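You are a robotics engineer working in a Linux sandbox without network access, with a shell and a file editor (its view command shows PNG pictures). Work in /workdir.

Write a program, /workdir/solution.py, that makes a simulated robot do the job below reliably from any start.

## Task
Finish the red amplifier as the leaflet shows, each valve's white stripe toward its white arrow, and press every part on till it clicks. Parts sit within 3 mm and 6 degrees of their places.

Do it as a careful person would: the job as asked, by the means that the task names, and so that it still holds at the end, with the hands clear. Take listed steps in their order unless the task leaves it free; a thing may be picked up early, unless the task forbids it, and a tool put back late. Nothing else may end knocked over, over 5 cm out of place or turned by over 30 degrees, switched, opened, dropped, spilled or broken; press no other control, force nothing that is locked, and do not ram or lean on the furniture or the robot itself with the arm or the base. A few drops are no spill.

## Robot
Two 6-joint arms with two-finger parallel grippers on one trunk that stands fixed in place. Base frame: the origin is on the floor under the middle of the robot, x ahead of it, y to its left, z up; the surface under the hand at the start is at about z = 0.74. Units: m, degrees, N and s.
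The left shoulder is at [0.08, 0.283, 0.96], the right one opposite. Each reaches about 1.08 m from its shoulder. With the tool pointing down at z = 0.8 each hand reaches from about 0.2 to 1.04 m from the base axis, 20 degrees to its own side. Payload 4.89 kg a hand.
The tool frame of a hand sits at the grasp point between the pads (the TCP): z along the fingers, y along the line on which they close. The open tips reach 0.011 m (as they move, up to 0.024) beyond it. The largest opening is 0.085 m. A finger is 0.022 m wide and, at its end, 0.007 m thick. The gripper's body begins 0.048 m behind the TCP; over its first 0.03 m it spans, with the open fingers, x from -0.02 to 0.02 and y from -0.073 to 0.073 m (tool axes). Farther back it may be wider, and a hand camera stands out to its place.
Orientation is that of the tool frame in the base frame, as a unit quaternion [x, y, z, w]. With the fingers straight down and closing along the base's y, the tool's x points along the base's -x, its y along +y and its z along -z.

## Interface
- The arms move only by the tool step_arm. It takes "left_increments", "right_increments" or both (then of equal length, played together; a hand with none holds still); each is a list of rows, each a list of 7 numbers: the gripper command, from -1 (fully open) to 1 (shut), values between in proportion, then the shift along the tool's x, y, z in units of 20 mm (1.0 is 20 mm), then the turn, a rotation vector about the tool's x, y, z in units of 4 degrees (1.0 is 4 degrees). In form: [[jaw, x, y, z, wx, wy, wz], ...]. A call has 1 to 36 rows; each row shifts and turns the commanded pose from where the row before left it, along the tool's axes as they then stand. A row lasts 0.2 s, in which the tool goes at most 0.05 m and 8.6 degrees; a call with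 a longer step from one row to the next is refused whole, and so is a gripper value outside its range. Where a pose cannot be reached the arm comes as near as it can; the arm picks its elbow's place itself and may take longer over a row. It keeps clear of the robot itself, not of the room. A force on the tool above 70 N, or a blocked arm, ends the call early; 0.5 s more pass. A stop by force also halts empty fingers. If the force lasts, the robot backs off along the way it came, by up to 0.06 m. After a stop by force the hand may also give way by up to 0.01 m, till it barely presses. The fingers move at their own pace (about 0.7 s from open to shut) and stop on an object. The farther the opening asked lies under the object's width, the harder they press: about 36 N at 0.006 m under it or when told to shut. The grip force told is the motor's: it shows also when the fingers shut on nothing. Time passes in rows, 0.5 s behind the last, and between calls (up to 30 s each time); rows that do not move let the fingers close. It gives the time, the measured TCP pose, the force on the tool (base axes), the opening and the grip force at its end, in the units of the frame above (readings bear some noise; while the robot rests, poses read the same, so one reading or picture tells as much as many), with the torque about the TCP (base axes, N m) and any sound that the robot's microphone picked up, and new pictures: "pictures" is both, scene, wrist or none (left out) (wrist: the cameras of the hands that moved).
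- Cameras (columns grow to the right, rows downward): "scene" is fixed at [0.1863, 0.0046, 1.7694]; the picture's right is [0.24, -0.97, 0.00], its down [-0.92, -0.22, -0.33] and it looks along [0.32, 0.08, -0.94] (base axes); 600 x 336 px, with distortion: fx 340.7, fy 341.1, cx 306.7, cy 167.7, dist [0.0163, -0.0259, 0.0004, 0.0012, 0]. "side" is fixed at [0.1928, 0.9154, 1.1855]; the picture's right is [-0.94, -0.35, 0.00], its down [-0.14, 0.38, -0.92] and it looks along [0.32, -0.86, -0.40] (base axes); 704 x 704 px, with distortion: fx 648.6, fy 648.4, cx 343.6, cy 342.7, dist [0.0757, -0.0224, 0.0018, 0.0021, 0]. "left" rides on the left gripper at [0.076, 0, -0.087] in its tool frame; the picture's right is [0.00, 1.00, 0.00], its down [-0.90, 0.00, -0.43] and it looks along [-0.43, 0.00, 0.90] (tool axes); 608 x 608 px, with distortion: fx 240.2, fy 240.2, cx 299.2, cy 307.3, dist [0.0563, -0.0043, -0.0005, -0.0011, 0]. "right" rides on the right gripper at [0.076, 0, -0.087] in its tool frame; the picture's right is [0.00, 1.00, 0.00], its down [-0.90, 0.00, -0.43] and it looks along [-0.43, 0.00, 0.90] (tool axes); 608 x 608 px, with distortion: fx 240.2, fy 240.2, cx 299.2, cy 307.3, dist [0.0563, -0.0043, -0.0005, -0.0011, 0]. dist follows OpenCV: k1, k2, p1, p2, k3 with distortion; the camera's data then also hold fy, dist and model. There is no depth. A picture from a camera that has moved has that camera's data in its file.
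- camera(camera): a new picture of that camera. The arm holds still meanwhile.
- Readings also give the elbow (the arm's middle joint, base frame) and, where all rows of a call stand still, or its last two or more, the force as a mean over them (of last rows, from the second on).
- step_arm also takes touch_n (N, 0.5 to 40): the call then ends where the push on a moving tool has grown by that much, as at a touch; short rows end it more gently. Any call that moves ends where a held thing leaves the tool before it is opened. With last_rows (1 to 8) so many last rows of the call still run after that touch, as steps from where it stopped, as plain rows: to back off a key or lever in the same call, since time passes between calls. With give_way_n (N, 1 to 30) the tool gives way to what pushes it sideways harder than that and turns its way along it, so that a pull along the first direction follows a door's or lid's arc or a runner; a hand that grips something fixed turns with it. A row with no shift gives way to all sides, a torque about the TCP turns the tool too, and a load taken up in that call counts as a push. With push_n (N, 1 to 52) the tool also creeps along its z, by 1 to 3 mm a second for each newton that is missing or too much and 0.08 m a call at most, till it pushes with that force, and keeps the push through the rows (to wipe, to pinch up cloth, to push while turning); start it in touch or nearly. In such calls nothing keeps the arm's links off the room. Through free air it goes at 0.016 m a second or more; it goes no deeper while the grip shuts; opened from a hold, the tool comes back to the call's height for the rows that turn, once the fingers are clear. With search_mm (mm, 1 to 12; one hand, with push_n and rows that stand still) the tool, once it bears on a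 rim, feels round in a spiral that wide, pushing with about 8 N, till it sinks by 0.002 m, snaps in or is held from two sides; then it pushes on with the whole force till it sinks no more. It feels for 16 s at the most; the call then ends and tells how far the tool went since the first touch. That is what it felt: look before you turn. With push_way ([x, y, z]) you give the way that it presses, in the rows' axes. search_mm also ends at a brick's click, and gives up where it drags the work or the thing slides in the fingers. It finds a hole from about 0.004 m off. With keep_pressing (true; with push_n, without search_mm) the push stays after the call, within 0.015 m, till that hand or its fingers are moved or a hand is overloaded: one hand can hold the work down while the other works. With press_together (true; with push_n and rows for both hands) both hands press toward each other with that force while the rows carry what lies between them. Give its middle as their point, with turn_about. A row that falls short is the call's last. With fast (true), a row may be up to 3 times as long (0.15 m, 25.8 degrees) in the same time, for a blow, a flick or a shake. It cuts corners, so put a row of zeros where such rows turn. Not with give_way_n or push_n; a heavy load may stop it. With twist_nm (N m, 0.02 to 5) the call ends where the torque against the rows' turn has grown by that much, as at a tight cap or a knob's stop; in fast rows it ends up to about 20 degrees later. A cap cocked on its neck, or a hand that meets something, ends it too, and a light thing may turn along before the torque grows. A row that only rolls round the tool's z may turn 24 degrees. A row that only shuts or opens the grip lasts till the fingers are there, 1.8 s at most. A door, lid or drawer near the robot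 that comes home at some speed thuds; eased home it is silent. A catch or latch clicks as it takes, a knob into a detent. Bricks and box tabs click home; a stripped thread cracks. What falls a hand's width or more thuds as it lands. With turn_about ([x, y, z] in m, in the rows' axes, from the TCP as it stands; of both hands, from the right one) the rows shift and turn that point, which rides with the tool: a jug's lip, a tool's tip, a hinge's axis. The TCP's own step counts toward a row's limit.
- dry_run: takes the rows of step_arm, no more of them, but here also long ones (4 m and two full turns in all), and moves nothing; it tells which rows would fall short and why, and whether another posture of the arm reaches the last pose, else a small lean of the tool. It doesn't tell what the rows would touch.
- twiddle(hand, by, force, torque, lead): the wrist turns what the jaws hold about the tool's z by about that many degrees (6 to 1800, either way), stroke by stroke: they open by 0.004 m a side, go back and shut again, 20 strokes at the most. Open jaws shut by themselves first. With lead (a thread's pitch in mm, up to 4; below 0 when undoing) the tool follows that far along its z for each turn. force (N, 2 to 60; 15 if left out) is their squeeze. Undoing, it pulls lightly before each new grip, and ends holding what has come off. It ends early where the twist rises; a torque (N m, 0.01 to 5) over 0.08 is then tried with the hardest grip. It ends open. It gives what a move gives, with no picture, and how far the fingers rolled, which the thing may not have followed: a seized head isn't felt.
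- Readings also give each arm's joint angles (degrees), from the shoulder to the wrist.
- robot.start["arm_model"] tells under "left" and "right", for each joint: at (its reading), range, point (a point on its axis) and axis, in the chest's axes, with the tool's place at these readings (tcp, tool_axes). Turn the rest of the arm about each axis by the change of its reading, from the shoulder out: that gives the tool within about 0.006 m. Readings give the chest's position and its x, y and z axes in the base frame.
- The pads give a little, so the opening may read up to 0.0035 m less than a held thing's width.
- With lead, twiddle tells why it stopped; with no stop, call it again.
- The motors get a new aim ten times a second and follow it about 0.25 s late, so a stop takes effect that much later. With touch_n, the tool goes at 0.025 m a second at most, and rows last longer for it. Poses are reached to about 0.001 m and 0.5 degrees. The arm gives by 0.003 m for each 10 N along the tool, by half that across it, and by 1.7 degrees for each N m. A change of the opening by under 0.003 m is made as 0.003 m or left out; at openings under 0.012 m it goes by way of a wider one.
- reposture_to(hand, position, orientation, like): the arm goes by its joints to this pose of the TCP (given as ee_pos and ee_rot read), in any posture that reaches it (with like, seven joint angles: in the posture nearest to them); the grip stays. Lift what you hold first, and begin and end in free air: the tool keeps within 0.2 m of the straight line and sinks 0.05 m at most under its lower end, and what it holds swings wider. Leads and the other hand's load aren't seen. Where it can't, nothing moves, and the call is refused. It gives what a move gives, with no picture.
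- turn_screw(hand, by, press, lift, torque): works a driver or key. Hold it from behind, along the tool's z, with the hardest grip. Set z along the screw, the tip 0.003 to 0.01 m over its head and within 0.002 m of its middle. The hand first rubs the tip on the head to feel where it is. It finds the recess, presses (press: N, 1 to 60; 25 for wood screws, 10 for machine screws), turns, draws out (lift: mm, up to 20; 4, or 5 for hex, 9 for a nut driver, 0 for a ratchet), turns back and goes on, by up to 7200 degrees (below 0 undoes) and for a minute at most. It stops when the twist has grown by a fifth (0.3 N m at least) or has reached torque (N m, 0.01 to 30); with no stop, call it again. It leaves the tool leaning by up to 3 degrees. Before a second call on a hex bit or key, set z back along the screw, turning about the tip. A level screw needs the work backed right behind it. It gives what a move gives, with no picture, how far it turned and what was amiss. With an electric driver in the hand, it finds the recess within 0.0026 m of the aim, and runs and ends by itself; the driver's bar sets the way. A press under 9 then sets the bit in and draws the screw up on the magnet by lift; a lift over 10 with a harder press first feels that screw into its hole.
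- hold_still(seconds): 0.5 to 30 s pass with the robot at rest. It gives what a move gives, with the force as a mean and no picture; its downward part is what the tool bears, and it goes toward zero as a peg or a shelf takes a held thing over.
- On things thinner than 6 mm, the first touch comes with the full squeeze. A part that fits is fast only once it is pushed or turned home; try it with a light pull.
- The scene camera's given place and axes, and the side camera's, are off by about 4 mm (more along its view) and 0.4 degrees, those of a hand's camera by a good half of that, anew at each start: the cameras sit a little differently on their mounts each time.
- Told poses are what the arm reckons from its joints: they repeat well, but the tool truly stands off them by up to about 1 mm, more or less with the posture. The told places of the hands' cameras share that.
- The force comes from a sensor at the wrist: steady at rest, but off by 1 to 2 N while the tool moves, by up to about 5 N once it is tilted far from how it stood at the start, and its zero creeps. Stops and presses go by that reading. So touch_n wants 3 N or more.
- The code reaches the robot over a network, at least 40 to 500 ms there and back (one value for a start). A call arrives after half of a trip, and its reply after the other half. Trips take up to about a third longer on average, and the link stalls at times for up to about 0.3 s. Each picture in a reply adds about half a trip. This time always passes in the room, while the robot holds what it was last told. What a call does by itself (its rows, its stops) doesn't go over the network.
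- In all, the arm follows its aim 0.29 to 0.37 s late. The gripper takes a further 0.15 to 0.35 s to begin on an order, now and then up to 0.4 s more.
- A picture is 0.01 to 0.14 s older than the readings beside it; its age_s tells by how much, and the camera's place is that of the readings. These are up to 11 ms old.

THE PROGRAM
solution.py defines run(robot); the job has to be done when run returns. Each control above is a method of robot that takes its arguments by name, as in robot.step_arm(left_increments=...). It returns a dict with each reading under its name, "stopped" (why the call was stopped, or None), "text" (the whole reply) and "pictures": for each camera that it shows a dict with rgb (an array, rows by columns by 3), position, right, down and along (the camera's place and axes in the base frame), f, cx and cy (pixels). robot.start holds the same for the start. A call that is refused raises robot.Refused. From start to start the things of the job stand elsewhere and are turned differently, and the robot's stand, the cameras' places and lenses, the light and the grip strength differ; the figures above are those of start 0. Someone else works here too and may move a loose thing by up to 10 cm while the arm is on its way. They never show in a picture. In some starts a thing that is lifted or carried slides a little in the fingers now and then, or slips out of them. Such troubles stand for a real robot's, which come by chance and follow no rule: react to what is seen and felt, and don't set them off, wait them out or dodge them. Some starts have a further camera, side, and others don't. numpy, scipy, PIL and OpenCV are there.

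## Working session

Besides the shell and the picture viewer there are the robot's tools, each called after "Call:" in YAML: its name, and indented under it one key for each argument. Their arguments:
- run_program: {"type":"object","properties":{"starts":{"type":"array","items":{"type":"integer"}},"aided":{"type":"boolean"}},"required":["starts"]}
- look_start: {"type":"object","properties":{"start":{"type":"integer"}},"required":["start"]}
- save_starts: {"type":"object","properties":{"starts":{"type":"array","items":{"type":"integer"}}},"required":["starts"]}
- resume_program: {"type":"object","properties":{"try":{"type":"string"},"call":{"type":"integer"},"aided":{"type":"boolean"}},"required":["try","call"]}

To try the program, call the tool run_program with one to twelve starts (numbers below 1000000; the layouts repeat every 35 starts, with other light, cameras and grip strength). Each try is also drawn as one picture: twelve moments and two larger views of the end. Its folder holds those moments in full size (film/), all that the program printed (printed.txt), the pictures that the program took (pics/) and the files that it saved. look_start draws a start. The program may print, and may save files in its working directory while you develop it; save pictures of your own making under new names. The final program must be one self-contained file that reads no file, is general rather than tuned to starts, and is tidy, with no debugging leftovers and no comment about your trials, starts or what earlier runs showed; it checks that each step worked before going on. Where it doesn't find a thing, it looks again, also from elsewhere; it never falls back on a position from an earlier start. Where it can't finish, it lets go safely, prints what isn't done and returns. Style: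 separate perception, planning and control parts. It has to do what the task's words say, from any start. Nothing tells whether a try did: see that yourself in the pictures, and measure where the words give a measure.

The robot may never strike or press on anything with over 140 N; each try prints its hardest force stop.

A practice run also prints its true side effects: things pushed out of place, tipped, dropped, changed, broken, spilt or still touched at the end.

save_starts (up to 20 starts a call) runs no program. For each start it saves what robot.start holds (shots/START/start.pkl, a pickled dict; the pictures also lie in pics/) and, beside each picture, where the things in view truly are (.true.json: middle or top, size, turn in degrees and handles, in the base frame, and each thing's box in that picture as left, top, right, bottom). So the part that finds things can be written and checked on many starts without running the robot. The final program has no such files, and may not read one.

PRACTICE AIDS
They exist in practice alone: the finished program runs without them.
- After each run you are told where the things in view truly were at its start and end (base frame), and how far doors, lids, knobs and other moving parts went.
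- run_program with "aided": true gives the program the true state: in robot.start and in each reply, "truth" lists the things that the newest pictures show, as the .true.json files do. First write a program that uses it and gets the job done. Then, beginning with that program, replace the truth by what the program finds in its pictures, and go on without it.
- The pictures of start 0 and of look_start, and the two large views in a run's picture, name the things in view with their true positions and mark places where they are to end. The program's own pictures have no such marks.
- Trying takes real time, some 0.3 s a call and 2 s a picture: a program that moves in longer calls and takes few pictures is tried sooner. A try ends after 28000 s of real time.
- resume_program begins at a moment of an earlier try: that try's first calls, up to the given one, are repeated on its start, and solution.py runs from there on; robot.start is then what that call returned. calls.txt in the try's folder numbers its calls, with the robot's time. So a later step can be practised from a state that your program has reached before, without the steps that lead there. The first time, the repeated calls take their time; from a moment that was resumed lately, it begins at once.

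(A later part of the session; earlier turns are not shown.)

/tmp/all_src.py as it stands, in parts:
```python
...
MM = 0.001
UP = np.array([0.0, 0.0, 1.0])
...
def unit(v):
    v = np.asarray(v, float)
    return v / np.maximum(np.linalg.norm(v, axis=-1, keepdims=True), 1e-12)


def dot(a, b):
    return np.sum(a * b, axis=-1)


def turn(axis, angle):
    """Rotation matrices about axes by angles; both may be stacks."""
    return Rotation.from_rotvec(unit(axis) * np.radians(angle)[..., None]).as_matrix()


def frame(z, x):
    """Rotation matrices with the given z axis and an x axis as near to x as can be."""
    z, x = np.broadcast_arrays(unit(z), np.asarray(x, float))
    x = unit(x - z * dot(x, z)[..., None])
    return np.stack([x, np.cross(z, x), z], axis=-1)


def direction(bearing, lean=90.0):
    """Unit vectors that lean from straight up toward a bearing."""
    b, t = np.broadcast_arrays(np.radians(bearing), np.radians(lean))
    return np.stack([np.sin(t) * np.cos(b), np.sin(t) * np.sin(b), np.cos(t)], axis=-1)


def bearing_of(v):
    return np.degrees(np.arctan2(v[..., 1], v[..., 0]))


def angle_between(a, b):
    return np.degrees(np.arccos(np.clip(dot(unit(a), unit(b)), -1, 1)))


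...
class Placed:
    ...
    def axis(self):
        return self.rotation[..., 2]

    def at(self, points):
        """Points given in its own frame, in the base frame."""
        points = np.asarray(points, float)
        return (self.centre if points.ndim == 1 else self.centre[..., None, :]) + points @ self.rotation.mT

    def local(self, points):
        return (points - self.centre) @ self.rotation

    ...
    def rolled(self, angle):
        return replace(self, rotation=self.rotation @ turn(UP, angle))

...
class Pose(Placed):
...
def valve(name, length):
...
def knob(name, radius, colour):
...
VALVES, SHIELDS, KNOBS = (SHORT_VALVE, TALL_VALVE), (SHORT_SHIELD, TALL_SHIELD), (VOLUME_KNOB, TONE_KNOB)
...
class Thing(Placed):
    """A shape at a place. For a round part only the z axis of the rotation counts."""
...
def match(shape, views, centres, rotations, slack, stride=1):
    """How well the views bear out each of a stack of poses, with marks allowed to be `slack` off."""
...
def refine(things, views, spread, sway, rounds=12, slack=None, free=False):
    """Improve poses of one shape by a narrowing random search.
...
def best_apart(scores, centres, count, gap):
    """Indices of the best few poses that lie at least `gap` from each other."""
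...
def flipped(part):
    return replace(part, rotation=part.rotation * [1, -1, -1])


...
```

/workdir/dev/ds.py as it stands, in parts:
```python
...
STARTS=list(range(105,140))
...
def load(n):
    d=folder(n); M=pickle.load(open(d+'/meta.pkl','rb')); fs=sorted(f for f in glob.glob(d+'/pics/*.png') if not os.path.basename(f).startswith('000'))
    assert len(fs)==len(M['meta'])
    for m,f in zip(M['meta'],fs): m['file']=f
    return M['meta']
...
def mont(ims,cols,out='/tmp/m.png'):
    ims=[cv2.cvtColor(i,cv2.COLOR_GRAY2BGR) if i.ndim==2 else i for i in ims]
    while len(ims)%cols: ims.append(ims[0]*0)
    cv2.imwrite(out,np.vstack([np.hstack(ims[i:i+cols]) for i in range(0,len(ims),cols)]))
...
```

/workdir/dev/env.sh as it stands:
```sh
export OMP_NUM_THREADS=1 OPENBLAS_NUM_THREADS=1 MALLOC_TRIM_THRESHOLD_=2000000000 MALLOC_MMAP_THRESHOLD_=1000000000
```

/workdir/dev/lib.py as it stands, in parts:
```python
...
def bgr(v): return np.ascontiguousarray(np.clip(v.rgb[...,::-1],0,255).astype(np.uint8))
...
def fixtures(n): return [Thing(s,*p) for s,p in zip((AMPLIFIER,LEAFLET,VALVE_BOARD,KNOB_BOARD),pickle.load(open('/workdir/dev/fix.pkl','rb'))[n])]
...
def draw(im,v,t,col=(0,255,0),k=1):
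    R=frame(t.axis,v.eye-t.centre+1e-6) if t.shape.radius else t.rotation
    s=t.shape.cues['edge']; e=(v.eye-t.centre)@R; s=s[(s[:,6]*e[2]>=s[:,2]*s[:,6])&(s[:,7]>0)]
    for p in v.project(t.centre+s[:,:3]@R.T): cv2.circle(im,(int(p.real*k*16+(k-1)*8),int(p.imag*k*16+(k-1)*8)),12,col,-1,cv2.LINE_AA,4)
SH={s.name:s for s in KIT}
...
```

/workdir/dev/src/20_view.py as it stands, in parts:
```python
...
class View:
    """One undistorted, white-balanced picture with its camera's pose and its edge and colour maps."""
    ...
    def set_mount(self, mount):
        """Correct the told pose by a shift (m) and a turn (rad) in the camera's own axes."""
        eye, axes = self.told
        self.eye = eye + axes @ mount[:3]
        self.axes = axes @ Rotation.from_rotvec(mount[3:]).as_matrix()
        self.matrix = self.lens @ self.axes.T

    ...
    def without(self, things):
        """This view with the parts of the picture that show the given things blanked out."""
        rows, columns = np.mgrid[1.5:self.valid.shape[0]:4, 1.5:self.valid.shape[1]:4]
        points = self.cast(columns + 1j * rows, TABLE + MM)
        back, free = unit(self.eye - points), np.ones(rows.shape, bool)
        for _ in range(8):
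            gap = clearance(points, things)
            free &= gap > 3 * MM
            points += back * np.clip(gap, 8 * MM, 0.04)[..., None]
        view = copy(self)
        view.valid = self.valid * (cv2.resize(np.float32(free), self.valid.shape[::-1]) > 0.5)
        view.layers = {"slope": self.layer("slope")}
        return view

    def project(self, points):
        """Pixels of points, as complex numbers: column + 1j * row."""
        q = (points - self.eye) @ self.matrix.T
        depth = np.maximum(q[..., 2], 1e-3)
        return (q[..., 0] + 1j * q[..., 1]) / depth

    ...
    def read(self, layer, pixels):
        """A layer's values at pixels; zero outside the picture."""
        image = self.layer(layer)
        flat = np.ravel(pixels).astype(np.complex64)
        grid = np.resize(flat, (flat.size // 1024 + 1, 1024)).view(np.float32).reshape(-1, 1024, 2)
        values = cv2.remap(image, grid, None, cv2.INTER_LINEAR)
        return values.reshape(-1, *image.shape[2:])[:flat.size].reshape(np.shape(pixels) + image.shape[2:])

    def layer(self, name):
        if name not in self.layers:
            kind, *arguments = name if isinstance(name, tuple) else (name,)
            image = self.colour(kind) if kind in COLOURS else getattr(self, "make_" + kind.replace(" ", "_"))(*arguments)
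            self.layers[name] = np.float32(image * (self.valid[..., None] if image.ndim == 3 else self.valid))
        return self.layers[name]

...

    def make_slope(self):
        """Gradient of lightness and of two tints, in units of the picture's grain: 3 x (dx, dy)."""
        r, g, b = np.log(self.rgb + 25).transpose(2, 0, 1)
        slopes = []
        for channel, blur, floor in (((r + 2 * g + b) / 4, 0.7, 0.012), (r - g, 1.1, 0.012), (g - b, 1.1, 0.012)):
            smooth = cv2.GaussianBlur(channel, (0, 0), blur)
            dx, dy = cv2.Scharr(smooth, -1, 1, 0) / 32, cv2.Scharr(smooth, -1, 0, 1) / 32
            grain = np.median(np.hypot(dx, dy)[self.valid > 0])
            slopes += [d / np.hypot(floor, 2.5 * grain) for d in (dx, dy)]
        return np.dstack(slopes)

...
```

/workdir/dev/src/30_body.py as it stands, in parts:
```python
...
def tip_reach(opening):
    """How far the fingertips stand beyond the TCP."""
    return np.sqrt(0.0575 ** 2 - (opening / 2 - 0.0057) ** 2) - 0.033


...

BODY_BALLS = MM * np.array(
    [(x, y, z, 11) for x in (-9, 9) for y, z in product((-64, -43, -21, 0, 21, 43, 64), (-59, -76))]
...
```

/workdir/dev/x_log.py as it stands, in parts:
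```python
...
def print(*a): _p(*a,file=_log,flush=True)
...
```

View /tmp/m.png

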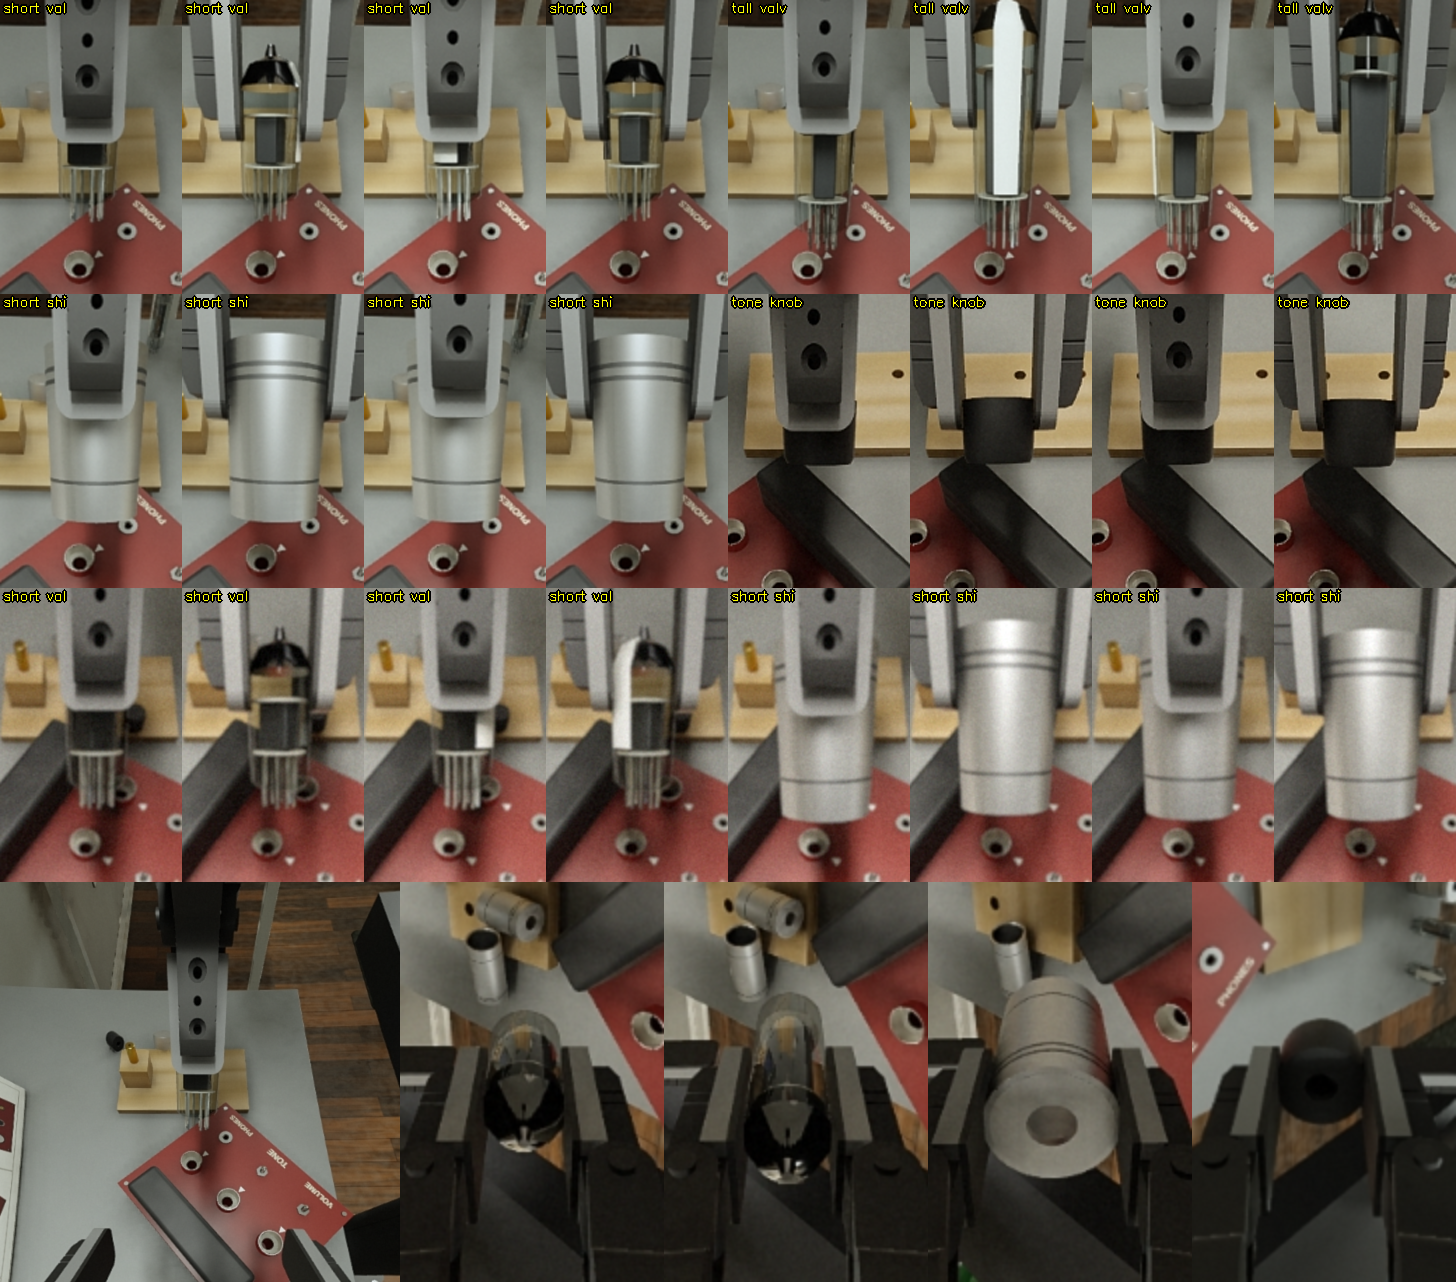

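```bash
cd /workdir/dev; . ./env.sh; python - <<'E'
import re
s=open('src/20_view.py').read()
s=s.replace('''        view = copy(self)
        view.valid = self.valid * (cv2.resize(np.float32(free), self.valid.shape[::-1]) > 0.5)
        view.layers = {"slope": self.layer("slope")}
        return view
''','''        return self.masked(cv2.resize(np.float32(free), self.valid.shape[::-1]) > 0.5)

    def masked(self, keep):
        view = copy(self)
        view.valid, view.layers = self.valid * keep, {"slope": self.layer("slope")}
        return view

    def of_hand(self, tool, fingers):
        """This view in a gripper's tool frame. A finger that stands in front gives no marks, and takes none away."""
        view = copy(self)
        view.told = tool.local(self.eye), tool.rotation.T @ self.axes
        view.set_mount(np.zeros(6))
        keep = np.ones(self.valid.shape, np.uint8)
        for corners in fingers:
            if unit(view.eye)[1] * np.sign(corners[0, 1]) > 0.3:
                pixels = view.project(corners)
                cv2.fillConvexPoly(keep, cv2.convexHull(np.int32([pixels.real + 0.5, pixels.imag + 0.5]).T), 0)
        view = view.masked(keep)
        view.layers["seen"] = self.valid
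        return view
''')
s=s.replace('''    def make_slope(self):''','''    def make_clear(self):
        return self.valid

    def make_light(self):
        return self.rgb.min(-1)

    def make_slope(self):''')
open('src/20_view.py','w').write(s)
E
cat > src/26_held.py <<'E'


def fit_in_hand(held, views):
    """What the fingers hold and how, from views all round in the tool frame. The other arm's camera takes them.

    That camera stands off its told place by the same shift in all of them, so the shift can be fitted too.
    """
    slides = np.array([(x, 0, z) for x, z in product(np.arange(-15, 16, 3.0), repeat=2)]) * MM
    swings = turn([0, 1, 0], np.arange(-42, 43, 7.0)) @ held.rotation
    centres = np.repeat(held.centre * [1, 0, 1] + slides, len(swings), 0)
    rotations = np.tile(swings, (len(slides), 1, 1))
    family = next((shapes for shapes in (VALVES, SHIELDS) if held.shape in shapes), [held.shape])
    found = []
    for shape, ends in product(family, ([1, 1, 1], [1, -1, -1])[:1 if held.shape in KNOBS else 2]):
        scores = match(shape, views, centres, rotations * ends, 2 * MM)
        seeds = [Thing(shape, centres[i], rotations[i] * ends) for i in best_apart(scores, centres, 3, 5 * MM)]
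        found += refine(seeds, views, 1.5 * MM, 3, 5, MM, free=True)
    part = max(found, key=lambda part: part.score + 0.03 * (part.shape is held.shape and dot(part.axis, held.axis) > 0))

    def score_with(shift, slack):
        for view in views:
            view.set_mount(np.array([shift, 0, 0, 0, 0, 0]))
        return match(part.shape, views, part.centre[None], part.rotation[None], slack)[0]

    for slack in np.array([1.0, 0.6, 0.5]) * MM:
        shift = max(np.arange(-3, 3.05, 0.1) * MM, key=lambda shift: score_with(shift, slack))
        score_with(shift, slack)
        part = refine([part], views, slack, 1.5, 8, slack, free=True)[0]
    return part


def find_stripe(valve, views):
    """The valve turned so that its x axis points to its white stripe; the score tells how plainly that shows."""
    h, angles = valve.shape.length / 2, np.arange(360.0)
    points = valve.at(10.6 * MM * direction(angles)[:, None] + np.arange(20.5 * MM - h, h - 0.015, MM)[:, None] * UP)
    total, weight = np.zeros(360), np.full(360, 0.3)
    for view in views:
        pixels = view.project(points)
        clear = view.read("clear", pixels)
        light = view.read("light", pixels).sum(1) / np.maximum(clear.sum(1), 0.1)
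        band = [np.mean([np.roll(light, -k) for k in range(*span)], 0) for span in ((-30, -20), (-18, -8), (9, 19), (21, 31))]
        facing = dot(direction(angles), unit(valve.local(view.eye) * [1, 1, 0]))
        trust = np.maximum(facing - 0.5, 0) * 2 * np.minimum(clear.sum(1) / 3, 1)
        total += trust * (band[1] + band[2] - band[0] - band[3] - np.abs(band[1] - band[2])) / 2
        weight += trust
    contrast = total / weight
    return replace(valve.rolled(angles[contrast.argmax()]), score=contrast.max())


def hole_contrast(knob, views):
    """How much darker the middle of a knob's head is than the ring round it; None if no view faces the head."""
    contrasts = []
    for view in views:
        if dot(unit(view.eye - knob.centre), knob.axis) > 0.55:
            ring, middle = (view.read("light", view.project(knob.at(radius * direction(np.arange(0, 360, 20.0)) + 9 * MM * UP)))
                            for radius in (7.5 * MM, 1.5 * MM))
            contrasts.append(np.log((np.median(ring) + 3) / (np.median(middle) + 3)))
    return np.mean(contrasts) if contrasts else None
E
cat >> src/30_body.py <<'E'
E
python - <<'E'
s=open('/workdir/dev/src/30_body.py').read()
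s=s.replace('''BODY_BALLS = MM''','''def finger_corners(opening):
    """The corners of each finger's outline, in the tool frame."""
    corners = np.array(list(product((-12, 12), (0, 10), (1, -50)))) * MM + [0, opening / 2, tip_reach(opening)]
    return corners, corners * [1, -1, 1]


BODY_BALLS = MM''')
open('/workdir/dev/src/30_body.py','w').write(s)
E
cat > t21.py <<'E'
from lib import *
ims=[]
for r,n in (('019_start19',124),('019_start5',110)):
  S=pickle.load(open(f'/workdir/runs/{r}/shots.pkl','rb'))
  for i in range(0,len(S),4):
    s=S[i]; shape=SH[s['name']]; held=Thing(shape,*s['held']); t=time.time()
    vs=[View(x['pic']).of_hand(Pose(*x['tool']),finger_corners(2*shape.radius)) for x in S[i:i+4]]
    p=fit_in_hand(held,vs)
    print(r,shape.name,'->',p.shape.name,'%.2f'%p.score,(p.centre*1000).round(1),(held.centre*1000).round(1),np.degrees(p.axis[:2]).round(1),p.axis[2].round(1),'shift',((vs[0].eye-vs[0].told[0])@vs[0].axes*1000).round(1)[0],'%.1fs'%(time.time()-t))
    if shape in VALVES:
        q=find_stripe(p,vs); print('    stripe',bearing_of(q.rotation[:,0]),q.score)
    if shape in KNOBS:
        o=View(s['own'],rows=480).of_hand(Pose(*s['tool']),[]); print('   hole',hole_contrast(p,vs+[o]),hole_contrast(flipped(p),vs+[o]))
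    for v in vs:
        im=cv2.resize(bgr(v)*(0.6+0.4*v.valid[...,None]),None,fx=2,fy=2,interpolation=2).clip(0,255).astype('u1'); draw(im,v,p,k=2); ims.append(im[200:540,510:690])
mont(ims[:12]+ims[20:32],8)
E
python t21.py
```

```text
019_start19 short valve -> short valve 0.29 [ 0.4  0.8 26.7] [ 1.  -0.8 25.4] [-0.7 -1.1] -1.0 shift -0.9 6.4s
    stripe 101.64013591253158 43.769864175070246
019_start19 tall valve -> tall valve 0.11 [-1.7  0.8 29. ] [ 0.4 -0.4 28.5] [ 0.4 -1.9] -1.0 shift 0.0 6.0s
    stripe 173.58883780317544 79.59335987043464
019_start19 short shield -> short shield 0.22 [-0.3  0.6 30.6] [ 0.4 -0.2 29.5] [0.1 1.5] -1.0 shift -0.6 4.4s
019_start19 tall shield -> tall shield 0.33 [-0.8  0.  35.7] [-0.9 -0.4 35.5] [-0.9  1.2] -1.0 shift -1.5 2.9s
019_start19 tall shield -> tall shield 0.33 [-0.9 -0.1 30.4] [ 0.7 -1.  29.9] [ 0.2 -0.2] -1.0 shift -1.1 2.9s
019_start19 tone knob -> tone knob 0.02 [ 2.5  1.5 23.1] [ 0.1 -0.2 24.8] [ 1.9 -1.2] -1.0 shift 0.6 1.9s
   hole 1.5202671 None
019_start5 short valve -> short valve 0.36 [-0.3  1.7 31.5] [-0.2  1.3 31.2] [ 0.2 -1.3] -1.0 shift -1.1 3.0s
    stripe 22.568424010630284 74.54795459910369
019_start5 short shield -> short shield 0.08 [-0.5 -0.1 30.8] [-0.4  0.2 30.3] [0.5 0.4] -1.0 shift -2.3 3.7s
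019_start5 tall shield -> tall shield -0.04 [-2.6  1.6 34.6] [ 0.3  0.5 34.3] [ 1.1 -0.9] -1.0 shift -0.7 4.1s
019_start5 tall shield -> tall shield -0.00 [ 0.1 -0.4 31.2] [-0.2  1.1 29. ] [-0.3 -1.5] -1.0 shift -1.0 3.7s
```

View /tmp/m.png

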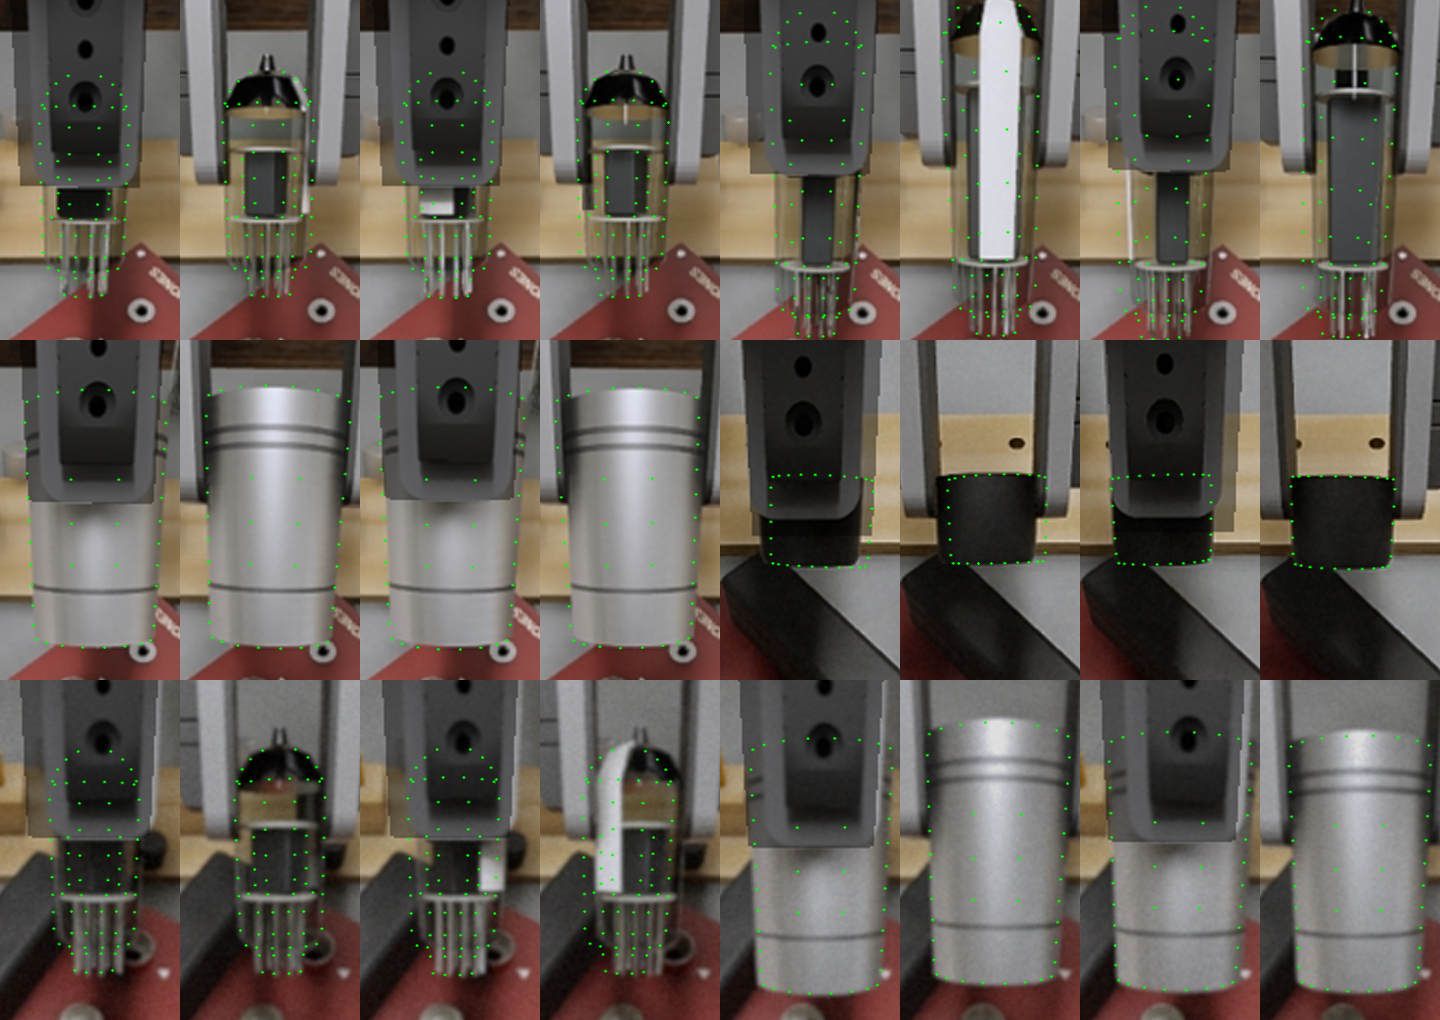

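```bash
cd /workdir/dev; . ./env.sh; cat > src/26_held.py <<'E'


def symmetry(views, centre, axis, half_width, half_length):
    """How well the edges that run along an axis mirror each other about it, in all views alike."""
    marks = 0
    for view in views:
        across = np.linspace(-half_width, half_width, 81)[:, None] * unit(np.cross(axis, view.eye - centre))
        points = centre + across + np.linspace(-half_length, half_length, 40)[:, None, None] * axis
        pixels = view.project(points)
        along = (view.project(points + MM * axis) - pixels) ** 2
        edge = view.read(("blurred", "edge", 0.6), pixels)
        marks += np.maximum(-(edge[..., 0] * along.real + edge[..., 1] * along.imag) / np.abs(along), 0) / len(views)
    return np.mean(marks * marks[:, ::-1])


def centre_cameras(views):
    """Take out the sideways error of the camera that views a gripper: the fingers are mirror images."""
    between = [view for view in views if abs(unit(view.eye)[1]) < 0.3]

    def evenness(shift):
        for view in views:
            view.set_mount(np.array([shift, 0, 0, 0, 0, 0]))
        return symmetry(between, np.zeros(3), UP, 0.035, 0.025)

    evenness(max(np.arange(-4, 4.05, 0.1) * MM, key=evenness))


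def between_pads(part, slides, swings):
    """Poses that a part takes as it slides (x, z) and swings between the pads, in the tool frame."""
    moves = np.array(list(product(*slides, swings)))
    return part.centre * [1, 0, 1] + moves[:, [0, 0, 1]] * [1, 0, 1], turn([0, 1, 0], moves[:, 2]) @ part.rotation


def fit_in_hand(held, views):
    """What the fingers hold and how, from views all round it in the tool frame."""
    centre_cameras(views)
    held = replace(held, rotation=frame(held.axis * [1, 0, 1], [0, 1, 0]))
    family = next((shapes for shapes in (VALVES, SHIELDS) if held.shape in shapes), [held.shape])
    found = []
    for shape, seed in product(family, [held] if held.shape in KNOBS else [held, flipped(held)]):
        part = replace(seed, shape=shape)
        for slide, swing, steps in ((18 * MM, 45, 13), (3 * MM, 8, 7), (MM, 3, 5)):
            steps = np.linspace(-1, 1, steps)
            centres, rotations = between_pads(part, [slide * steps] * 2, swing * steps)
            scores = match(shape, views, centres, rotations, max(slide / 8, MM))
            scores -= 2 * np.linalg.norm(centres - held.centre, axis=1) + 0.001 * angle_between(rotations[:, :, 2], held.axis) ** 0.75
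            part = Thing(shape, centres[scores.argmax()], rotations[scores.argmax()], scores.max())
        found.append(part)
    part = max(found, key=lambda part: part.score)
    if abs(part.axis[2]) > 0.9:
        side_on = [view for view in views if abs(unit(view.eye)[1]) > 0.3]
        for slide, swing in ((2.4 * MM, 3), (0.4 * MM, 1)):
            steps = np.linspace(-1, 1, 9)
            centres, rotations = between_pads(part, [slide * steps, [0]], swing * steps)
            axes = rotations[:, :, 2]
            scores = [symmetry(side_on, *pose, part.shape.radius + 2 * MM, part.shape.length / 2) for pose in zip(centres, axes)]
            best = np.argmax(scores / (1 + (angle_between(axes, held.axis) / 10) ** 2))
            part = replace(part, centre=centres[best], rotation=rotations[best])
    return part


def find_stripe(valve, views):
    """The valve turned so that its x axis points to its white stripe; the score tells how plainly that shows."""
    h, angles = valve.shape.length / 2, np.arange(360.0)
    points = valve.at(10.6 * MM * direction(angles)[:, None] + np.arange(20.5 * MM - h, h - 0.015, MM)[:, None] * UP)
    total, weight = np.zeros(360), np.full(360, 0.3)
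    for view in views:
        pixels = view.project(points)
        clear = view.read("clear", pixels)
        light = view.read("light", pixels).sum(1) / np.maximum(clear.sum(1), 0.1)
        band = [np.mean([np.roll(light, -k) for k in range(*span)], 0) for span in ((-30, -20), (-18, -8), (9, 19), (21, 31))]
        facing = dot(direction(angles), unit(valve.local(view.eye) * [1, 1, 0]))
        trust = np.maximum(facing - 0.5, 0) * 2 * np.minimum(clear.sum(1) / 3, 1)
        total += trust * (band[1] + band[2] - band[0] - band[3] - np.abs(band[1] - band[2])) / 2
        weight += trust
    contrast = total / weight
    return replace(valve.rolled(angles[contrast.argmax()]), score=contrast.max())


def hole_contrast(knob, views):
    """How much darker the middle of a knob's head is than the ring round it; None if no view faces the head."""
    contrasts = []
    for view in views:
        if dot(unit(view.eye - knob.centre), knob.axis) > 0.55:
            ring, middle = (view.read("light", view.project(knob.at(radius * direction(np.arange(0, 360, 20.0)) + 9 * MM * UP)))
                            for radius in (7.5 * MM, 1.5 * MM))
            contrasts.append(np.log((np.median(ring) + 3) / (np.median(middle) + 3)))
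    return np.mean(contrasts) if contrasts else None
E
python t21.py
```

```text
019_start19 short valve -> short valve 0.41 [ 0.4  0.  26.9] [ 1.  -0.8 25.4] [0.1 0. ] -1.0 shift -1.3 3.6s
    stripe 102.99999279259617 44.542800330362255
019_start19 tall valve -> tall valve 0.33 [-0.4  0.  29.5] [ 0.4 -0.4 28.5] [0.4 0. ] -1.0 shift -1.3 3.9s
    stripe 175.99989531472195 83.33274554780927
019_start19 short shield -> short shield 0.31 [-0.2  0.  30.5] [ 0.4 -0.2 29.5] [0. 0.] -1.0 shift -1.3 3.7s
019_start19 tall shield -> tall shield 0.41 [-0.8  0.  36. ] [-0.9 -0.4 35.5] [0.2 0. ] -1.0 shift -1.6 3.5s
019_start19 tall shield -> tall shield 0.39 [-0.8  0.  30.9] [ 0.7 -1.  29.9] [-0.6  0. ] -1.0 shift -1.3 2.4s
019_start19 tone knob -> tone knob 0.09 [ 0.8  0.  22.8] [ 0.1 -0.2 24.8] [-0.1  0. ] -1.0 shift 2.1 1.3s
   hole 1.3164827 None
019_start5 short valve -> short valve 0.55 [ 0.1  0.  31.7] [-0.2  1.3 31.2] [0.5 0. ] -1.0 shift -2.6 2.2s
    stripe 42.001220513542776 44.91309613403869
019_start5 short shield -> short shield 0.16 [ 0.   0.  30.8] [-0.4  0.2 30.3] [0.3 0. ] -1.0 shift -2.6 2.3s
019_start5 tall shield -> tall shield 0.09 [ 0.   0.  34.3] [ 0.3  0.5 34.3] [-0.3  0. ] -1.0 shift -2.6 2.3s
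019_start5 tall shield -> tall shield 0.08 [ 0.6  0.  31. ] [-0.2  1.1 29. ] [0.5 0. ] -1.0 shift -2.4 2.3s
```

View /tmp/m.png

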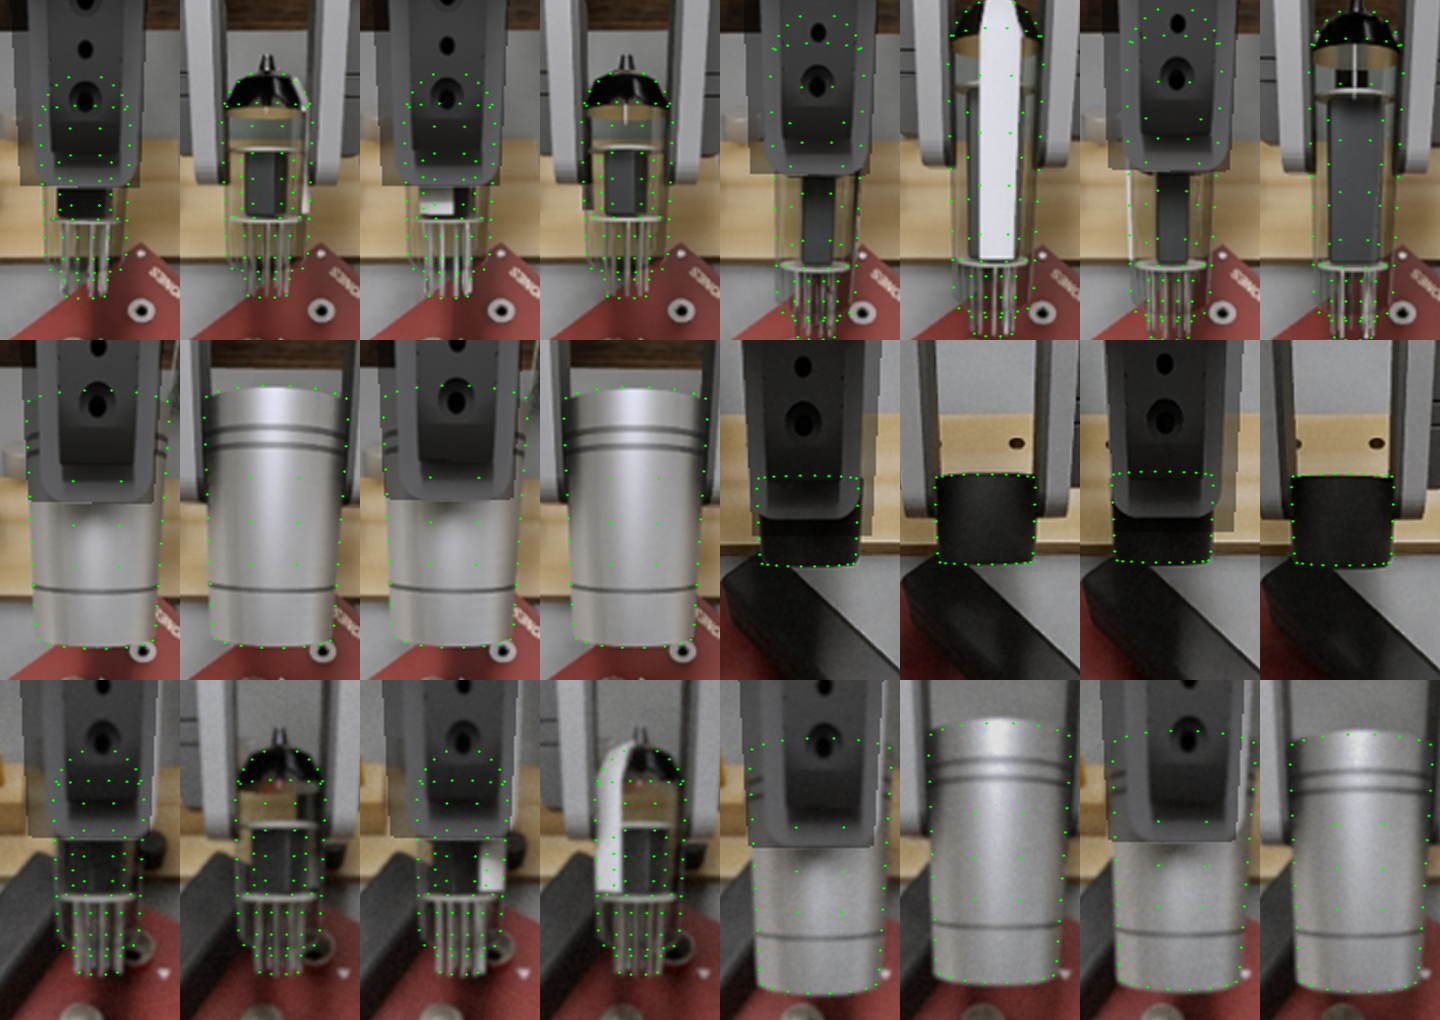

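```bash
cd /workdir/dev; . ./env.sh; cat e5.py e6.py e7.py; cat t8.py; python - <<'E'
import pickle,glob
s=pickle.load(open(sorted(glob.glob('/workdir/shots/*/start.pkl'))[0],'rb'))
print([k for k in s])
for j in s['arm_model']['left']['joints'] if isinstance(s['arm_model']['left'],dict) and 'joints' in s['arm_model']['left'] else [s['arm_model']['left']]: print(j)
from lib import *
M=load(105); print([(m['hand'][0],m['name']) for m in M]); print(M[0]['truth'][:3])
for n in STARTS: print(n,[ (f.centre[:2].round(2).tolist(),round(float(bearing_of(f.rotation[:,0])))) for f in fixtures(n)])
E
```

```text
def run(robot):
    b=B(robot)
    A=np.array([0.4147,-0.003,0.783]); RA=Rz(76); front=RA@[0,-1,0]
    s=A+RA@[-0.064,0.008,0]
    b.move('right',s+[0,0,0.15],DOWN); b.grip('right',0.045)
    b.move('right',s+[0,0,0.06],DOWN); b.grip('right',0); b.brief('right','held')
    for i in range(4):
        b.rel('right',[0,0,0.002],2); b.brief('right','pull')
    b.pic('right','a'); b.tr('tall valve shield')
    b.rel('right',[0,0,-0.014],14); b.brief('right','push')
    p,R=b.cmd['right']
    for a in (60,120,0,-60,-120):
        b.move('right',p,R@Rz(a),quiet=True); b.brief('right',a)
    b.move('right',p,R)
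    b.rel('right',[0,0,0.02],10); b.brief('right','pull')
    b.rel('right',[0,0,0.08],6); b.pic('right','b'); b.tr('tall valve shield')
    p=b.cmd['right'][0]
    b.move('right',p+RA@[0.128,0,0])
    b.rel('right',[0,0,-0.07],5)
    b.rel('right',[0,0,-0.04],20,touch_n=4); b.brief('right','touch')
    for i in range(5):
        b.rel('right',[0,0,-0.002],2); b.brief('right',i)
    b.pic('right','c'); b.tr('tall valve shield')
    b.rel('right',[0,0,0.02],10); b.brief('right','pull')
    b.pic('right','c'); b.tr('tall valve shield')
def press(b,h,tag,name,n=12):
    b.rel(h,[0,0,-0.05],25,touch_n=4); b.brief(h,tag+' touch')
    for i in range(n):
        b.rel(h,[0,0,-0.002],2); b.brief(h,i)
        if b.last[h+'_ft_force'][2]>30 or 'snap' in b.last['text']: break
    b.pic(h,tag); b.tr(name)
    return 'snap' in b.last['text']
def run(robot):
    b=B(robot)
    A=np.array([0.4147,-0.003,0.783]); RA=Rz(76); front=RA@[0,-1,0]
    b.move('left',[0.5,0.3,1.05],DOWN)
    Rt=frame([0,0,-1],front)@Rz(22)
    for x in (0.064,-0.064):
        s=A+RA@[x,0.008,0]
        b.move('right',s+[0,0,0.17],Rt); b.move('right',s+[0,0,0.09],Rt)
        if press(b,'right',f'v{x}','tall valve',7): break
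        b.rel('right',[0,0,0.1],10)
    b.grip('right',0.04); b.rel('right',[0,0,0.1],3)
    b.move('right',[0.45,-0.3,1.0],DOWN)
    R=frame([0,0,-1],[0,-1,0])
    b.move('left',[0.498,0.235,0.9],R); b.grip('left',0.045)
    d=reach(0.032)-0.006
    b.move('left',[0.498,0.235,0.77+d],R); b.grip('left',0); b.rel('left',[0,0,0.17],5)
    H=np.array([0.5,0.02,0.95]); zl=unit([0,-1,-1]); ax=unit([0,-1,1])
    b.move('left',H-zl*d,frame(zl,ax))
    tip=H+ax*0.03; Rr=frame(-ax,[-1,0,0])
    b.move('right',tip+ax*0.08,Rr); b.grip('right',0.05)
    b.move('right',tip+ax*reach(0.032),Rr,step=0.02); b.grip('right',0); b.grip('left',0.05)
    b.rel('left',-zl*0.07,3); b.move('left',[0.45,0.3,1.05],DOWN)
    for x in (-0.064,0.064):
        s=A+RA@[x,0.008,0]
        b.move('right',s+[0,0,0.17],DOWN); b.move('right',s+[0,0,0.10],DOWN,step=0.01)
        if press(b,'right',f's{x}','tall valve shield',6): break
        b.rel('right',[0,0,0.11],10)
    b.grip('right',0.045); b.rel('right',[0,0,0.1],3)
def run(robot):
    b=B(robot)
    b.move('left',[0.45,0.35,1.05],DOWN)
    P=np.array([0.45,-0.1,0.95])
    b.move('right',P,frame([0,0,-1],[0,-1,0]))
    b.move('left',*cam_pose(P+[0,0,0.03],[0,-1,-0.1],0.26,[0,0,1]))
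    for w in (0.085,0.04,0.02):
        b.grip('right',w); b.pic('left',f'g{w}')
    b.move('right',P,DOWN); b.pic('left','side')
    b.move('right',P-[0,0,0.06],DOWN); b.pic('left','side2')
import lib
from lib import *
Patch.__module__="lib"
from multiprocessing import Pool
def err(t,T,off=0):
    R=turn(UP,T['yaw']); c=np.array(T['centre'])+R[:,1]*off
    return np.linalg.norm((t.centre-c)[:2])*1000,wrap(bearing_of(t.rotation[:,0])-T['yaw'])
def job(n):
    M=load(n); t=time.time(); hv=views(n,M,None,'high'); m0=sel(M,None,'high1')[0]
    tb=find_floor(hv); a=find_fixture(AMPLIFIER,hv,tb,'red',0.043,0.17)
    l=find_fixture(LEAFLET,hv,tb,'red',0.035,0.05,[a])
    kb=find_fixture(KNOB_BOARD,hv,tb,'wood',0.012,0.11,[a]); vb=find_fixture(VALVE_BOARD,hv,tb,'wood',0.012,0.13,[a,kb]); 
    E=[(x.score,*err(x,truth(M,k,m0)[0],o)) for x,k,o in((a,'headphone amplifier',0),(l,'amplifier leaflet',-0.0765),(vb,'valve board',0),(kb,'knob board',0))]
    if any(e[1]>3 or e[0]<0.8 for e in E) or abs(E[3][2])>3: print(n,*['| %.2f %4.1f %6.1f'%e for e in E],flush=True)
    if abs(E[3][2])>90: kb.rotation=kb.rotation*[-1,-1,1]
    cl=find_clutter([v.without([a,l,vb,kb,tb]) for v in hv])
    g=level_grid(0.005,TABLE); e=tb.distance(g)>0; 
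    P=np.array([T['centre'] for k in TN for T in truth(M,k)]); P[:,2]=TABLE
    return [(x.centre,x.rotation) for x in(a,l,vb,kb)],(tb,cl),(round(g[e][:,1].min(),2),round(tb.distance(P).min()*1000),round(cl.distance(P).min()*1000))
cv2.setNumThreads(1)
r=Pool(2).map(job,STARTS,1)
pickle.dump({n:x[0] for n,x in zip(STARTS,r)},open('fix.pkl','wb'))
pickle.dump({n:[p.__dict__ for p in x[1]] for n,x in zip(STARTS,r)},open('patch.pkl','wb'))
print([(n,float(x[2][0]),*x[2][1:]) for n,x in zip(STARTS,r)])
['stopped', 'text', 'time_s', 'left_ee_pos', 'left_ee_rot', 'left_ft_force', 'left_wrist_torque', 'left_gripper_width', 'left_grasp_force', 'left_joint angles', 'left_elbow', 'right_ee_pos', 'right_ee_rot', 'right_ft_force', 'right_wrist_torque', 'right_gripper_width', 'right_grasp_force', 'right_joint angles', 'right_elbow', 'chest position', 'chest axes', 'pictures', 'arm_model']
{'at': [-8.41, 18.74, 0.0, 80.09, 98.77, 89.98, -8.37], 'range': [[-170.0, 170.0], [-95.0, 112.0], [0.0, 0.0], [2.0, 164.0], [-66.0, 273.0], [-170.0, 170.0], [-175.0, 175.0]], 'point': [[0.06, 0.42, 0.0], [0.0802, 0.2835, 0.0], [0.0802, 0.2835, 0.0], [0.1961, 0.433, 0.4025], [0.5793, 0.4897, 0.3423], [0.5978, 0.364, 0.3423], [0.6967, 0.3786, 0.2423]], 'axis': [[0.0, 0.0, -1.0], [-0.1462, 0.9893, 0.0], [0.0, 0.0, 0.0], [-0.1462, 0.9893, 0.0], [0.1462, -0.9893, 0.0], [0.9893, 0.1462, -0.0009], [0.0009, 0.0004, 1.0]], 'slides': [False, False, False, False, False, False, False], 'tcp': [0.6966, 0.3786, 0.1002], 'tool_axes': [[-1.0, -0.0006, 0.0009], [-0.0006, 1.0, -0.0004], [-0.0009, -0.0004, -1.0]]}
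[('l', 'high0'), ('l', 'high1'), ('r', 'high0'), ('r', 'high1'), ('l', 'amp0'), ('l', 'amp1'), ('l', 'amp2'), ('l', 'mid0'), ('l', 'mid1'), ('l', 'mid2'), ('l', 'mid3'), ('l', 'close|tall valve|1|0'), ('l', 'close|tall valve|1|1'), ('l', 'close|tall valve shield|1|0'), ('l', 'close|tall valve shield|1|1'), ('l', 'close|short valve shield|0|0'), ('l', 'close|short valve shield|0|1'), ('l', 'close|tall valve|0|0'), ('l', 'close|tall valve|0|1'), ('l', 'close|short valve|0|0'), ('l', 'close|short valve|0|1'), ('l', 'close|tall valve shield|0|0'), ('l', 'close|tall valve shield|0|1'), ('r', 'amp0'), ('r', 'amp1'), ('r', 'amp2'), ('r', 'mid0'), ('r', 'mid1'), ('r', 'close|jack adapter|0|0'), ('r', 'close|jack adapter|0|1'), ('r', 'close|volume knob|0|0'), ('r', 'close|volume knob|0|1'), ('r', 'close|tone knob|0|0'), ('r', 'close|tone knob|0|1')]
[{'name': 'headphone amplifier', 'centre': [0.414, -0.003, 0.784], 'size': [0.21, 0.18, 0.088], 'yaw': 76.0, 'tilt': 0, 'foot_top_z': [0.74, 0.828]}, {'name': 'short valve', 'centre': [0.23, 0.256, 0.751], 'size': [0.021, 0.021, 0.049], 'yaw': 0.0, 'tilt': 90, 'foot_top_z': [0.736, 0.765]}, {'name': 'tall valve', 'centre': [0.366, 0.146, 0.751], 'size': [0.021, 0.021, 0.071], 'yaw': -90.0, 'tilt': 90, 'foot_top_z': [0.736, 0.765]}]
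105 [([0.41, -0.0], 76), ([0.62, 0.12], -95), ([0.4, 0.26], -90), ([0.41, -0.21], -90)]
106 [([0.36, -0.03], -4), ([0.63, -0.07], -77), ([0.41, 0.2], -90), ([0.42, -0.25], -90)]
107 [([0.4, -0.03], 26), ([0.68, -0.01], -101), ([0.46, 0.2], -90), ([0.45, -0.27], -94)]
108 [([0.58, -0.02], -173), ([0.83, -0.11], -82), ([0.55, 0.2], -90), ([0.53, -0.29], -63)]
109 [([0.49, -0.13], -163), ([0.82, -0.09], -95), ([0.56, 0.1], -90), ([0.54, -0.34], -100)]
110 [([0.48, -0.04], -122), ([0.74, 0.03], -97), ([0.5, 0.2], -90), ([0.48, -0.26], -90)]
111 [([0.37, -0.1], -36), ([0.62, -0.1], -93), ([0.43, 0.15], -108), ([0.44, -0.35], -91)]
112 [([0.54, -0.06], 87), ([0.7, 0.06], -94), ([0.44, 0.19], -90), ([0.48, -0.26], -90)]
113 [([0.39, -0.0], 91), ([0.66, 0.01], -86), ([0.44, 0.24], 1), ([0.34, -0.2], -93)]
114 [([0.4, -0.06], 8), ([0.65, -0.1], -82), ([0.46, 0.21], -90), ([0.43, -0.27], -71)]
115 [([0.43, -0.07], 103), ([0.66, -0.1], -96), ([0.44, 0.16], -91), ([0.39, -0.29], -85)]
116 [([0.39, -0.08], -107), ([0.55, 0.02], -90), ([0.41, 0.15], -90), ([0.36, -0.3], -91)]
117 [([0.46, 0.04], 169), ([0.72, -0.01], -101), ([0.52, 0.28], -79), ([0.52, -0.22], -99)]
118 [([0.71, -0.13], -146), ([0.83, -0.26], -145), ([0.8, 0.11], -143), ([0.45, -0.17], -129)]
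119 [([0.58, -0.02], 18), ([0.75, -0.06], -93), ([0.51, 0.2], -90), ([0.49, -0.26], -94)]
120 [([0.63, -0.04], -104), ([0.8, -0.12], -85), ([0.56, 0.2], -90), ([0.55, -0.26], -90)]
121 [([0.45, 0.01], 178), ([0.74, 0.14], -99), ([0.51, 0.25], -90), ([0.5, -0.2], -90)]
122 [([0.5, -0.08], -129), ([0.77, -0.13], -86), ([0.54, 0.15], -92), ([0.49, -0.3], -86)]
123 [([0.38, -0.07], -174), ([0.67, -0.19], -105), ([0.45, 0.15], -90), ([0.45, -0.27], -94)]
124 [([0.44, 0.01], -49), ([0.73, 0.03], -81), ([0.51, 0.25], -90), ([0.51, -0.21], -90)]
125 [([0.5, 0.07], -104), ([0.76, 0.05], -98), ([0.5, 0.31], -98), ([0.5, -0.16], -99)]
126 [([0.5, -0.03], 8), ([0.75, 0.01], -75), ([0.51, 0.2], -90), ([0.45, -0.25], -102)]
127 [([0.37, -0.14], -178), ([0.7, -0.19], -106), ([0.45, 0.1], -90), ([0.5, -0.36], -91)]
128 [([0.47, -0.12], 141), ([0.7, -0.14], -80), ([0.45, 0.11], -90), ([0.46, -0.36], -90)]
129 [([0.5, -0.05], 158), ([0.7, -0.01], -94), ([0.46, 0.2], -90), ([0.46, -0.25], -90)]
130 [([0.45, -0.14], -150), ([0.75, -0.16], -80), ([0.51, 0.1], -90), ([0.54, -0.4], -61)]
131 [([0.46, -0.01], -98), ([0.66, -0.05], -97), ([0.39, 0.2], -89), ([0.41, -0.26], -90)]
132 [([0.44, 0.03], -88), ([0.69, -0.1], -98), ([0.51, 0.25], -90), ([0.48, -0.24], -108)]
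133 [([0.46, -0.05], -173), ([0.65, 0.1], -98), ([0.41, 0.2], -90), ([0.38, -0.25], -102)]
134 [([0.48, -0.04], -89), ([0.66, -0.14], -82), ([0.41, 0.15], -90), ([0.42, -0.3], -81)]
135 [([0.48, -0.03], 5), ([0.78, -0.02], -98), ([0.51, 0.21], -95), ([0.48, -0.25], -89)]
136 [([0.45, 0.03], 168), ([0.72, 0.1], -91), ([0.5, 0.25], -90), ([0.5, -0.21], -90)]
137 [([0.52, -0.03], 177), ([0.72, 0.01], -99), ([0.46, 0.2], -90), ([0.47, -0.29], -100)]
138 [([0.55, 0.08], -17), ([0.75, 0.16], -96), ([0.5, 0.31], -90), ([0.47, -0.14], -82)]
139 [([0.4, -0.07], -86), ([0.64, -0.13], -102), ([0.41, 0.15], -90), ([0.38, -0.29], -96)]
```

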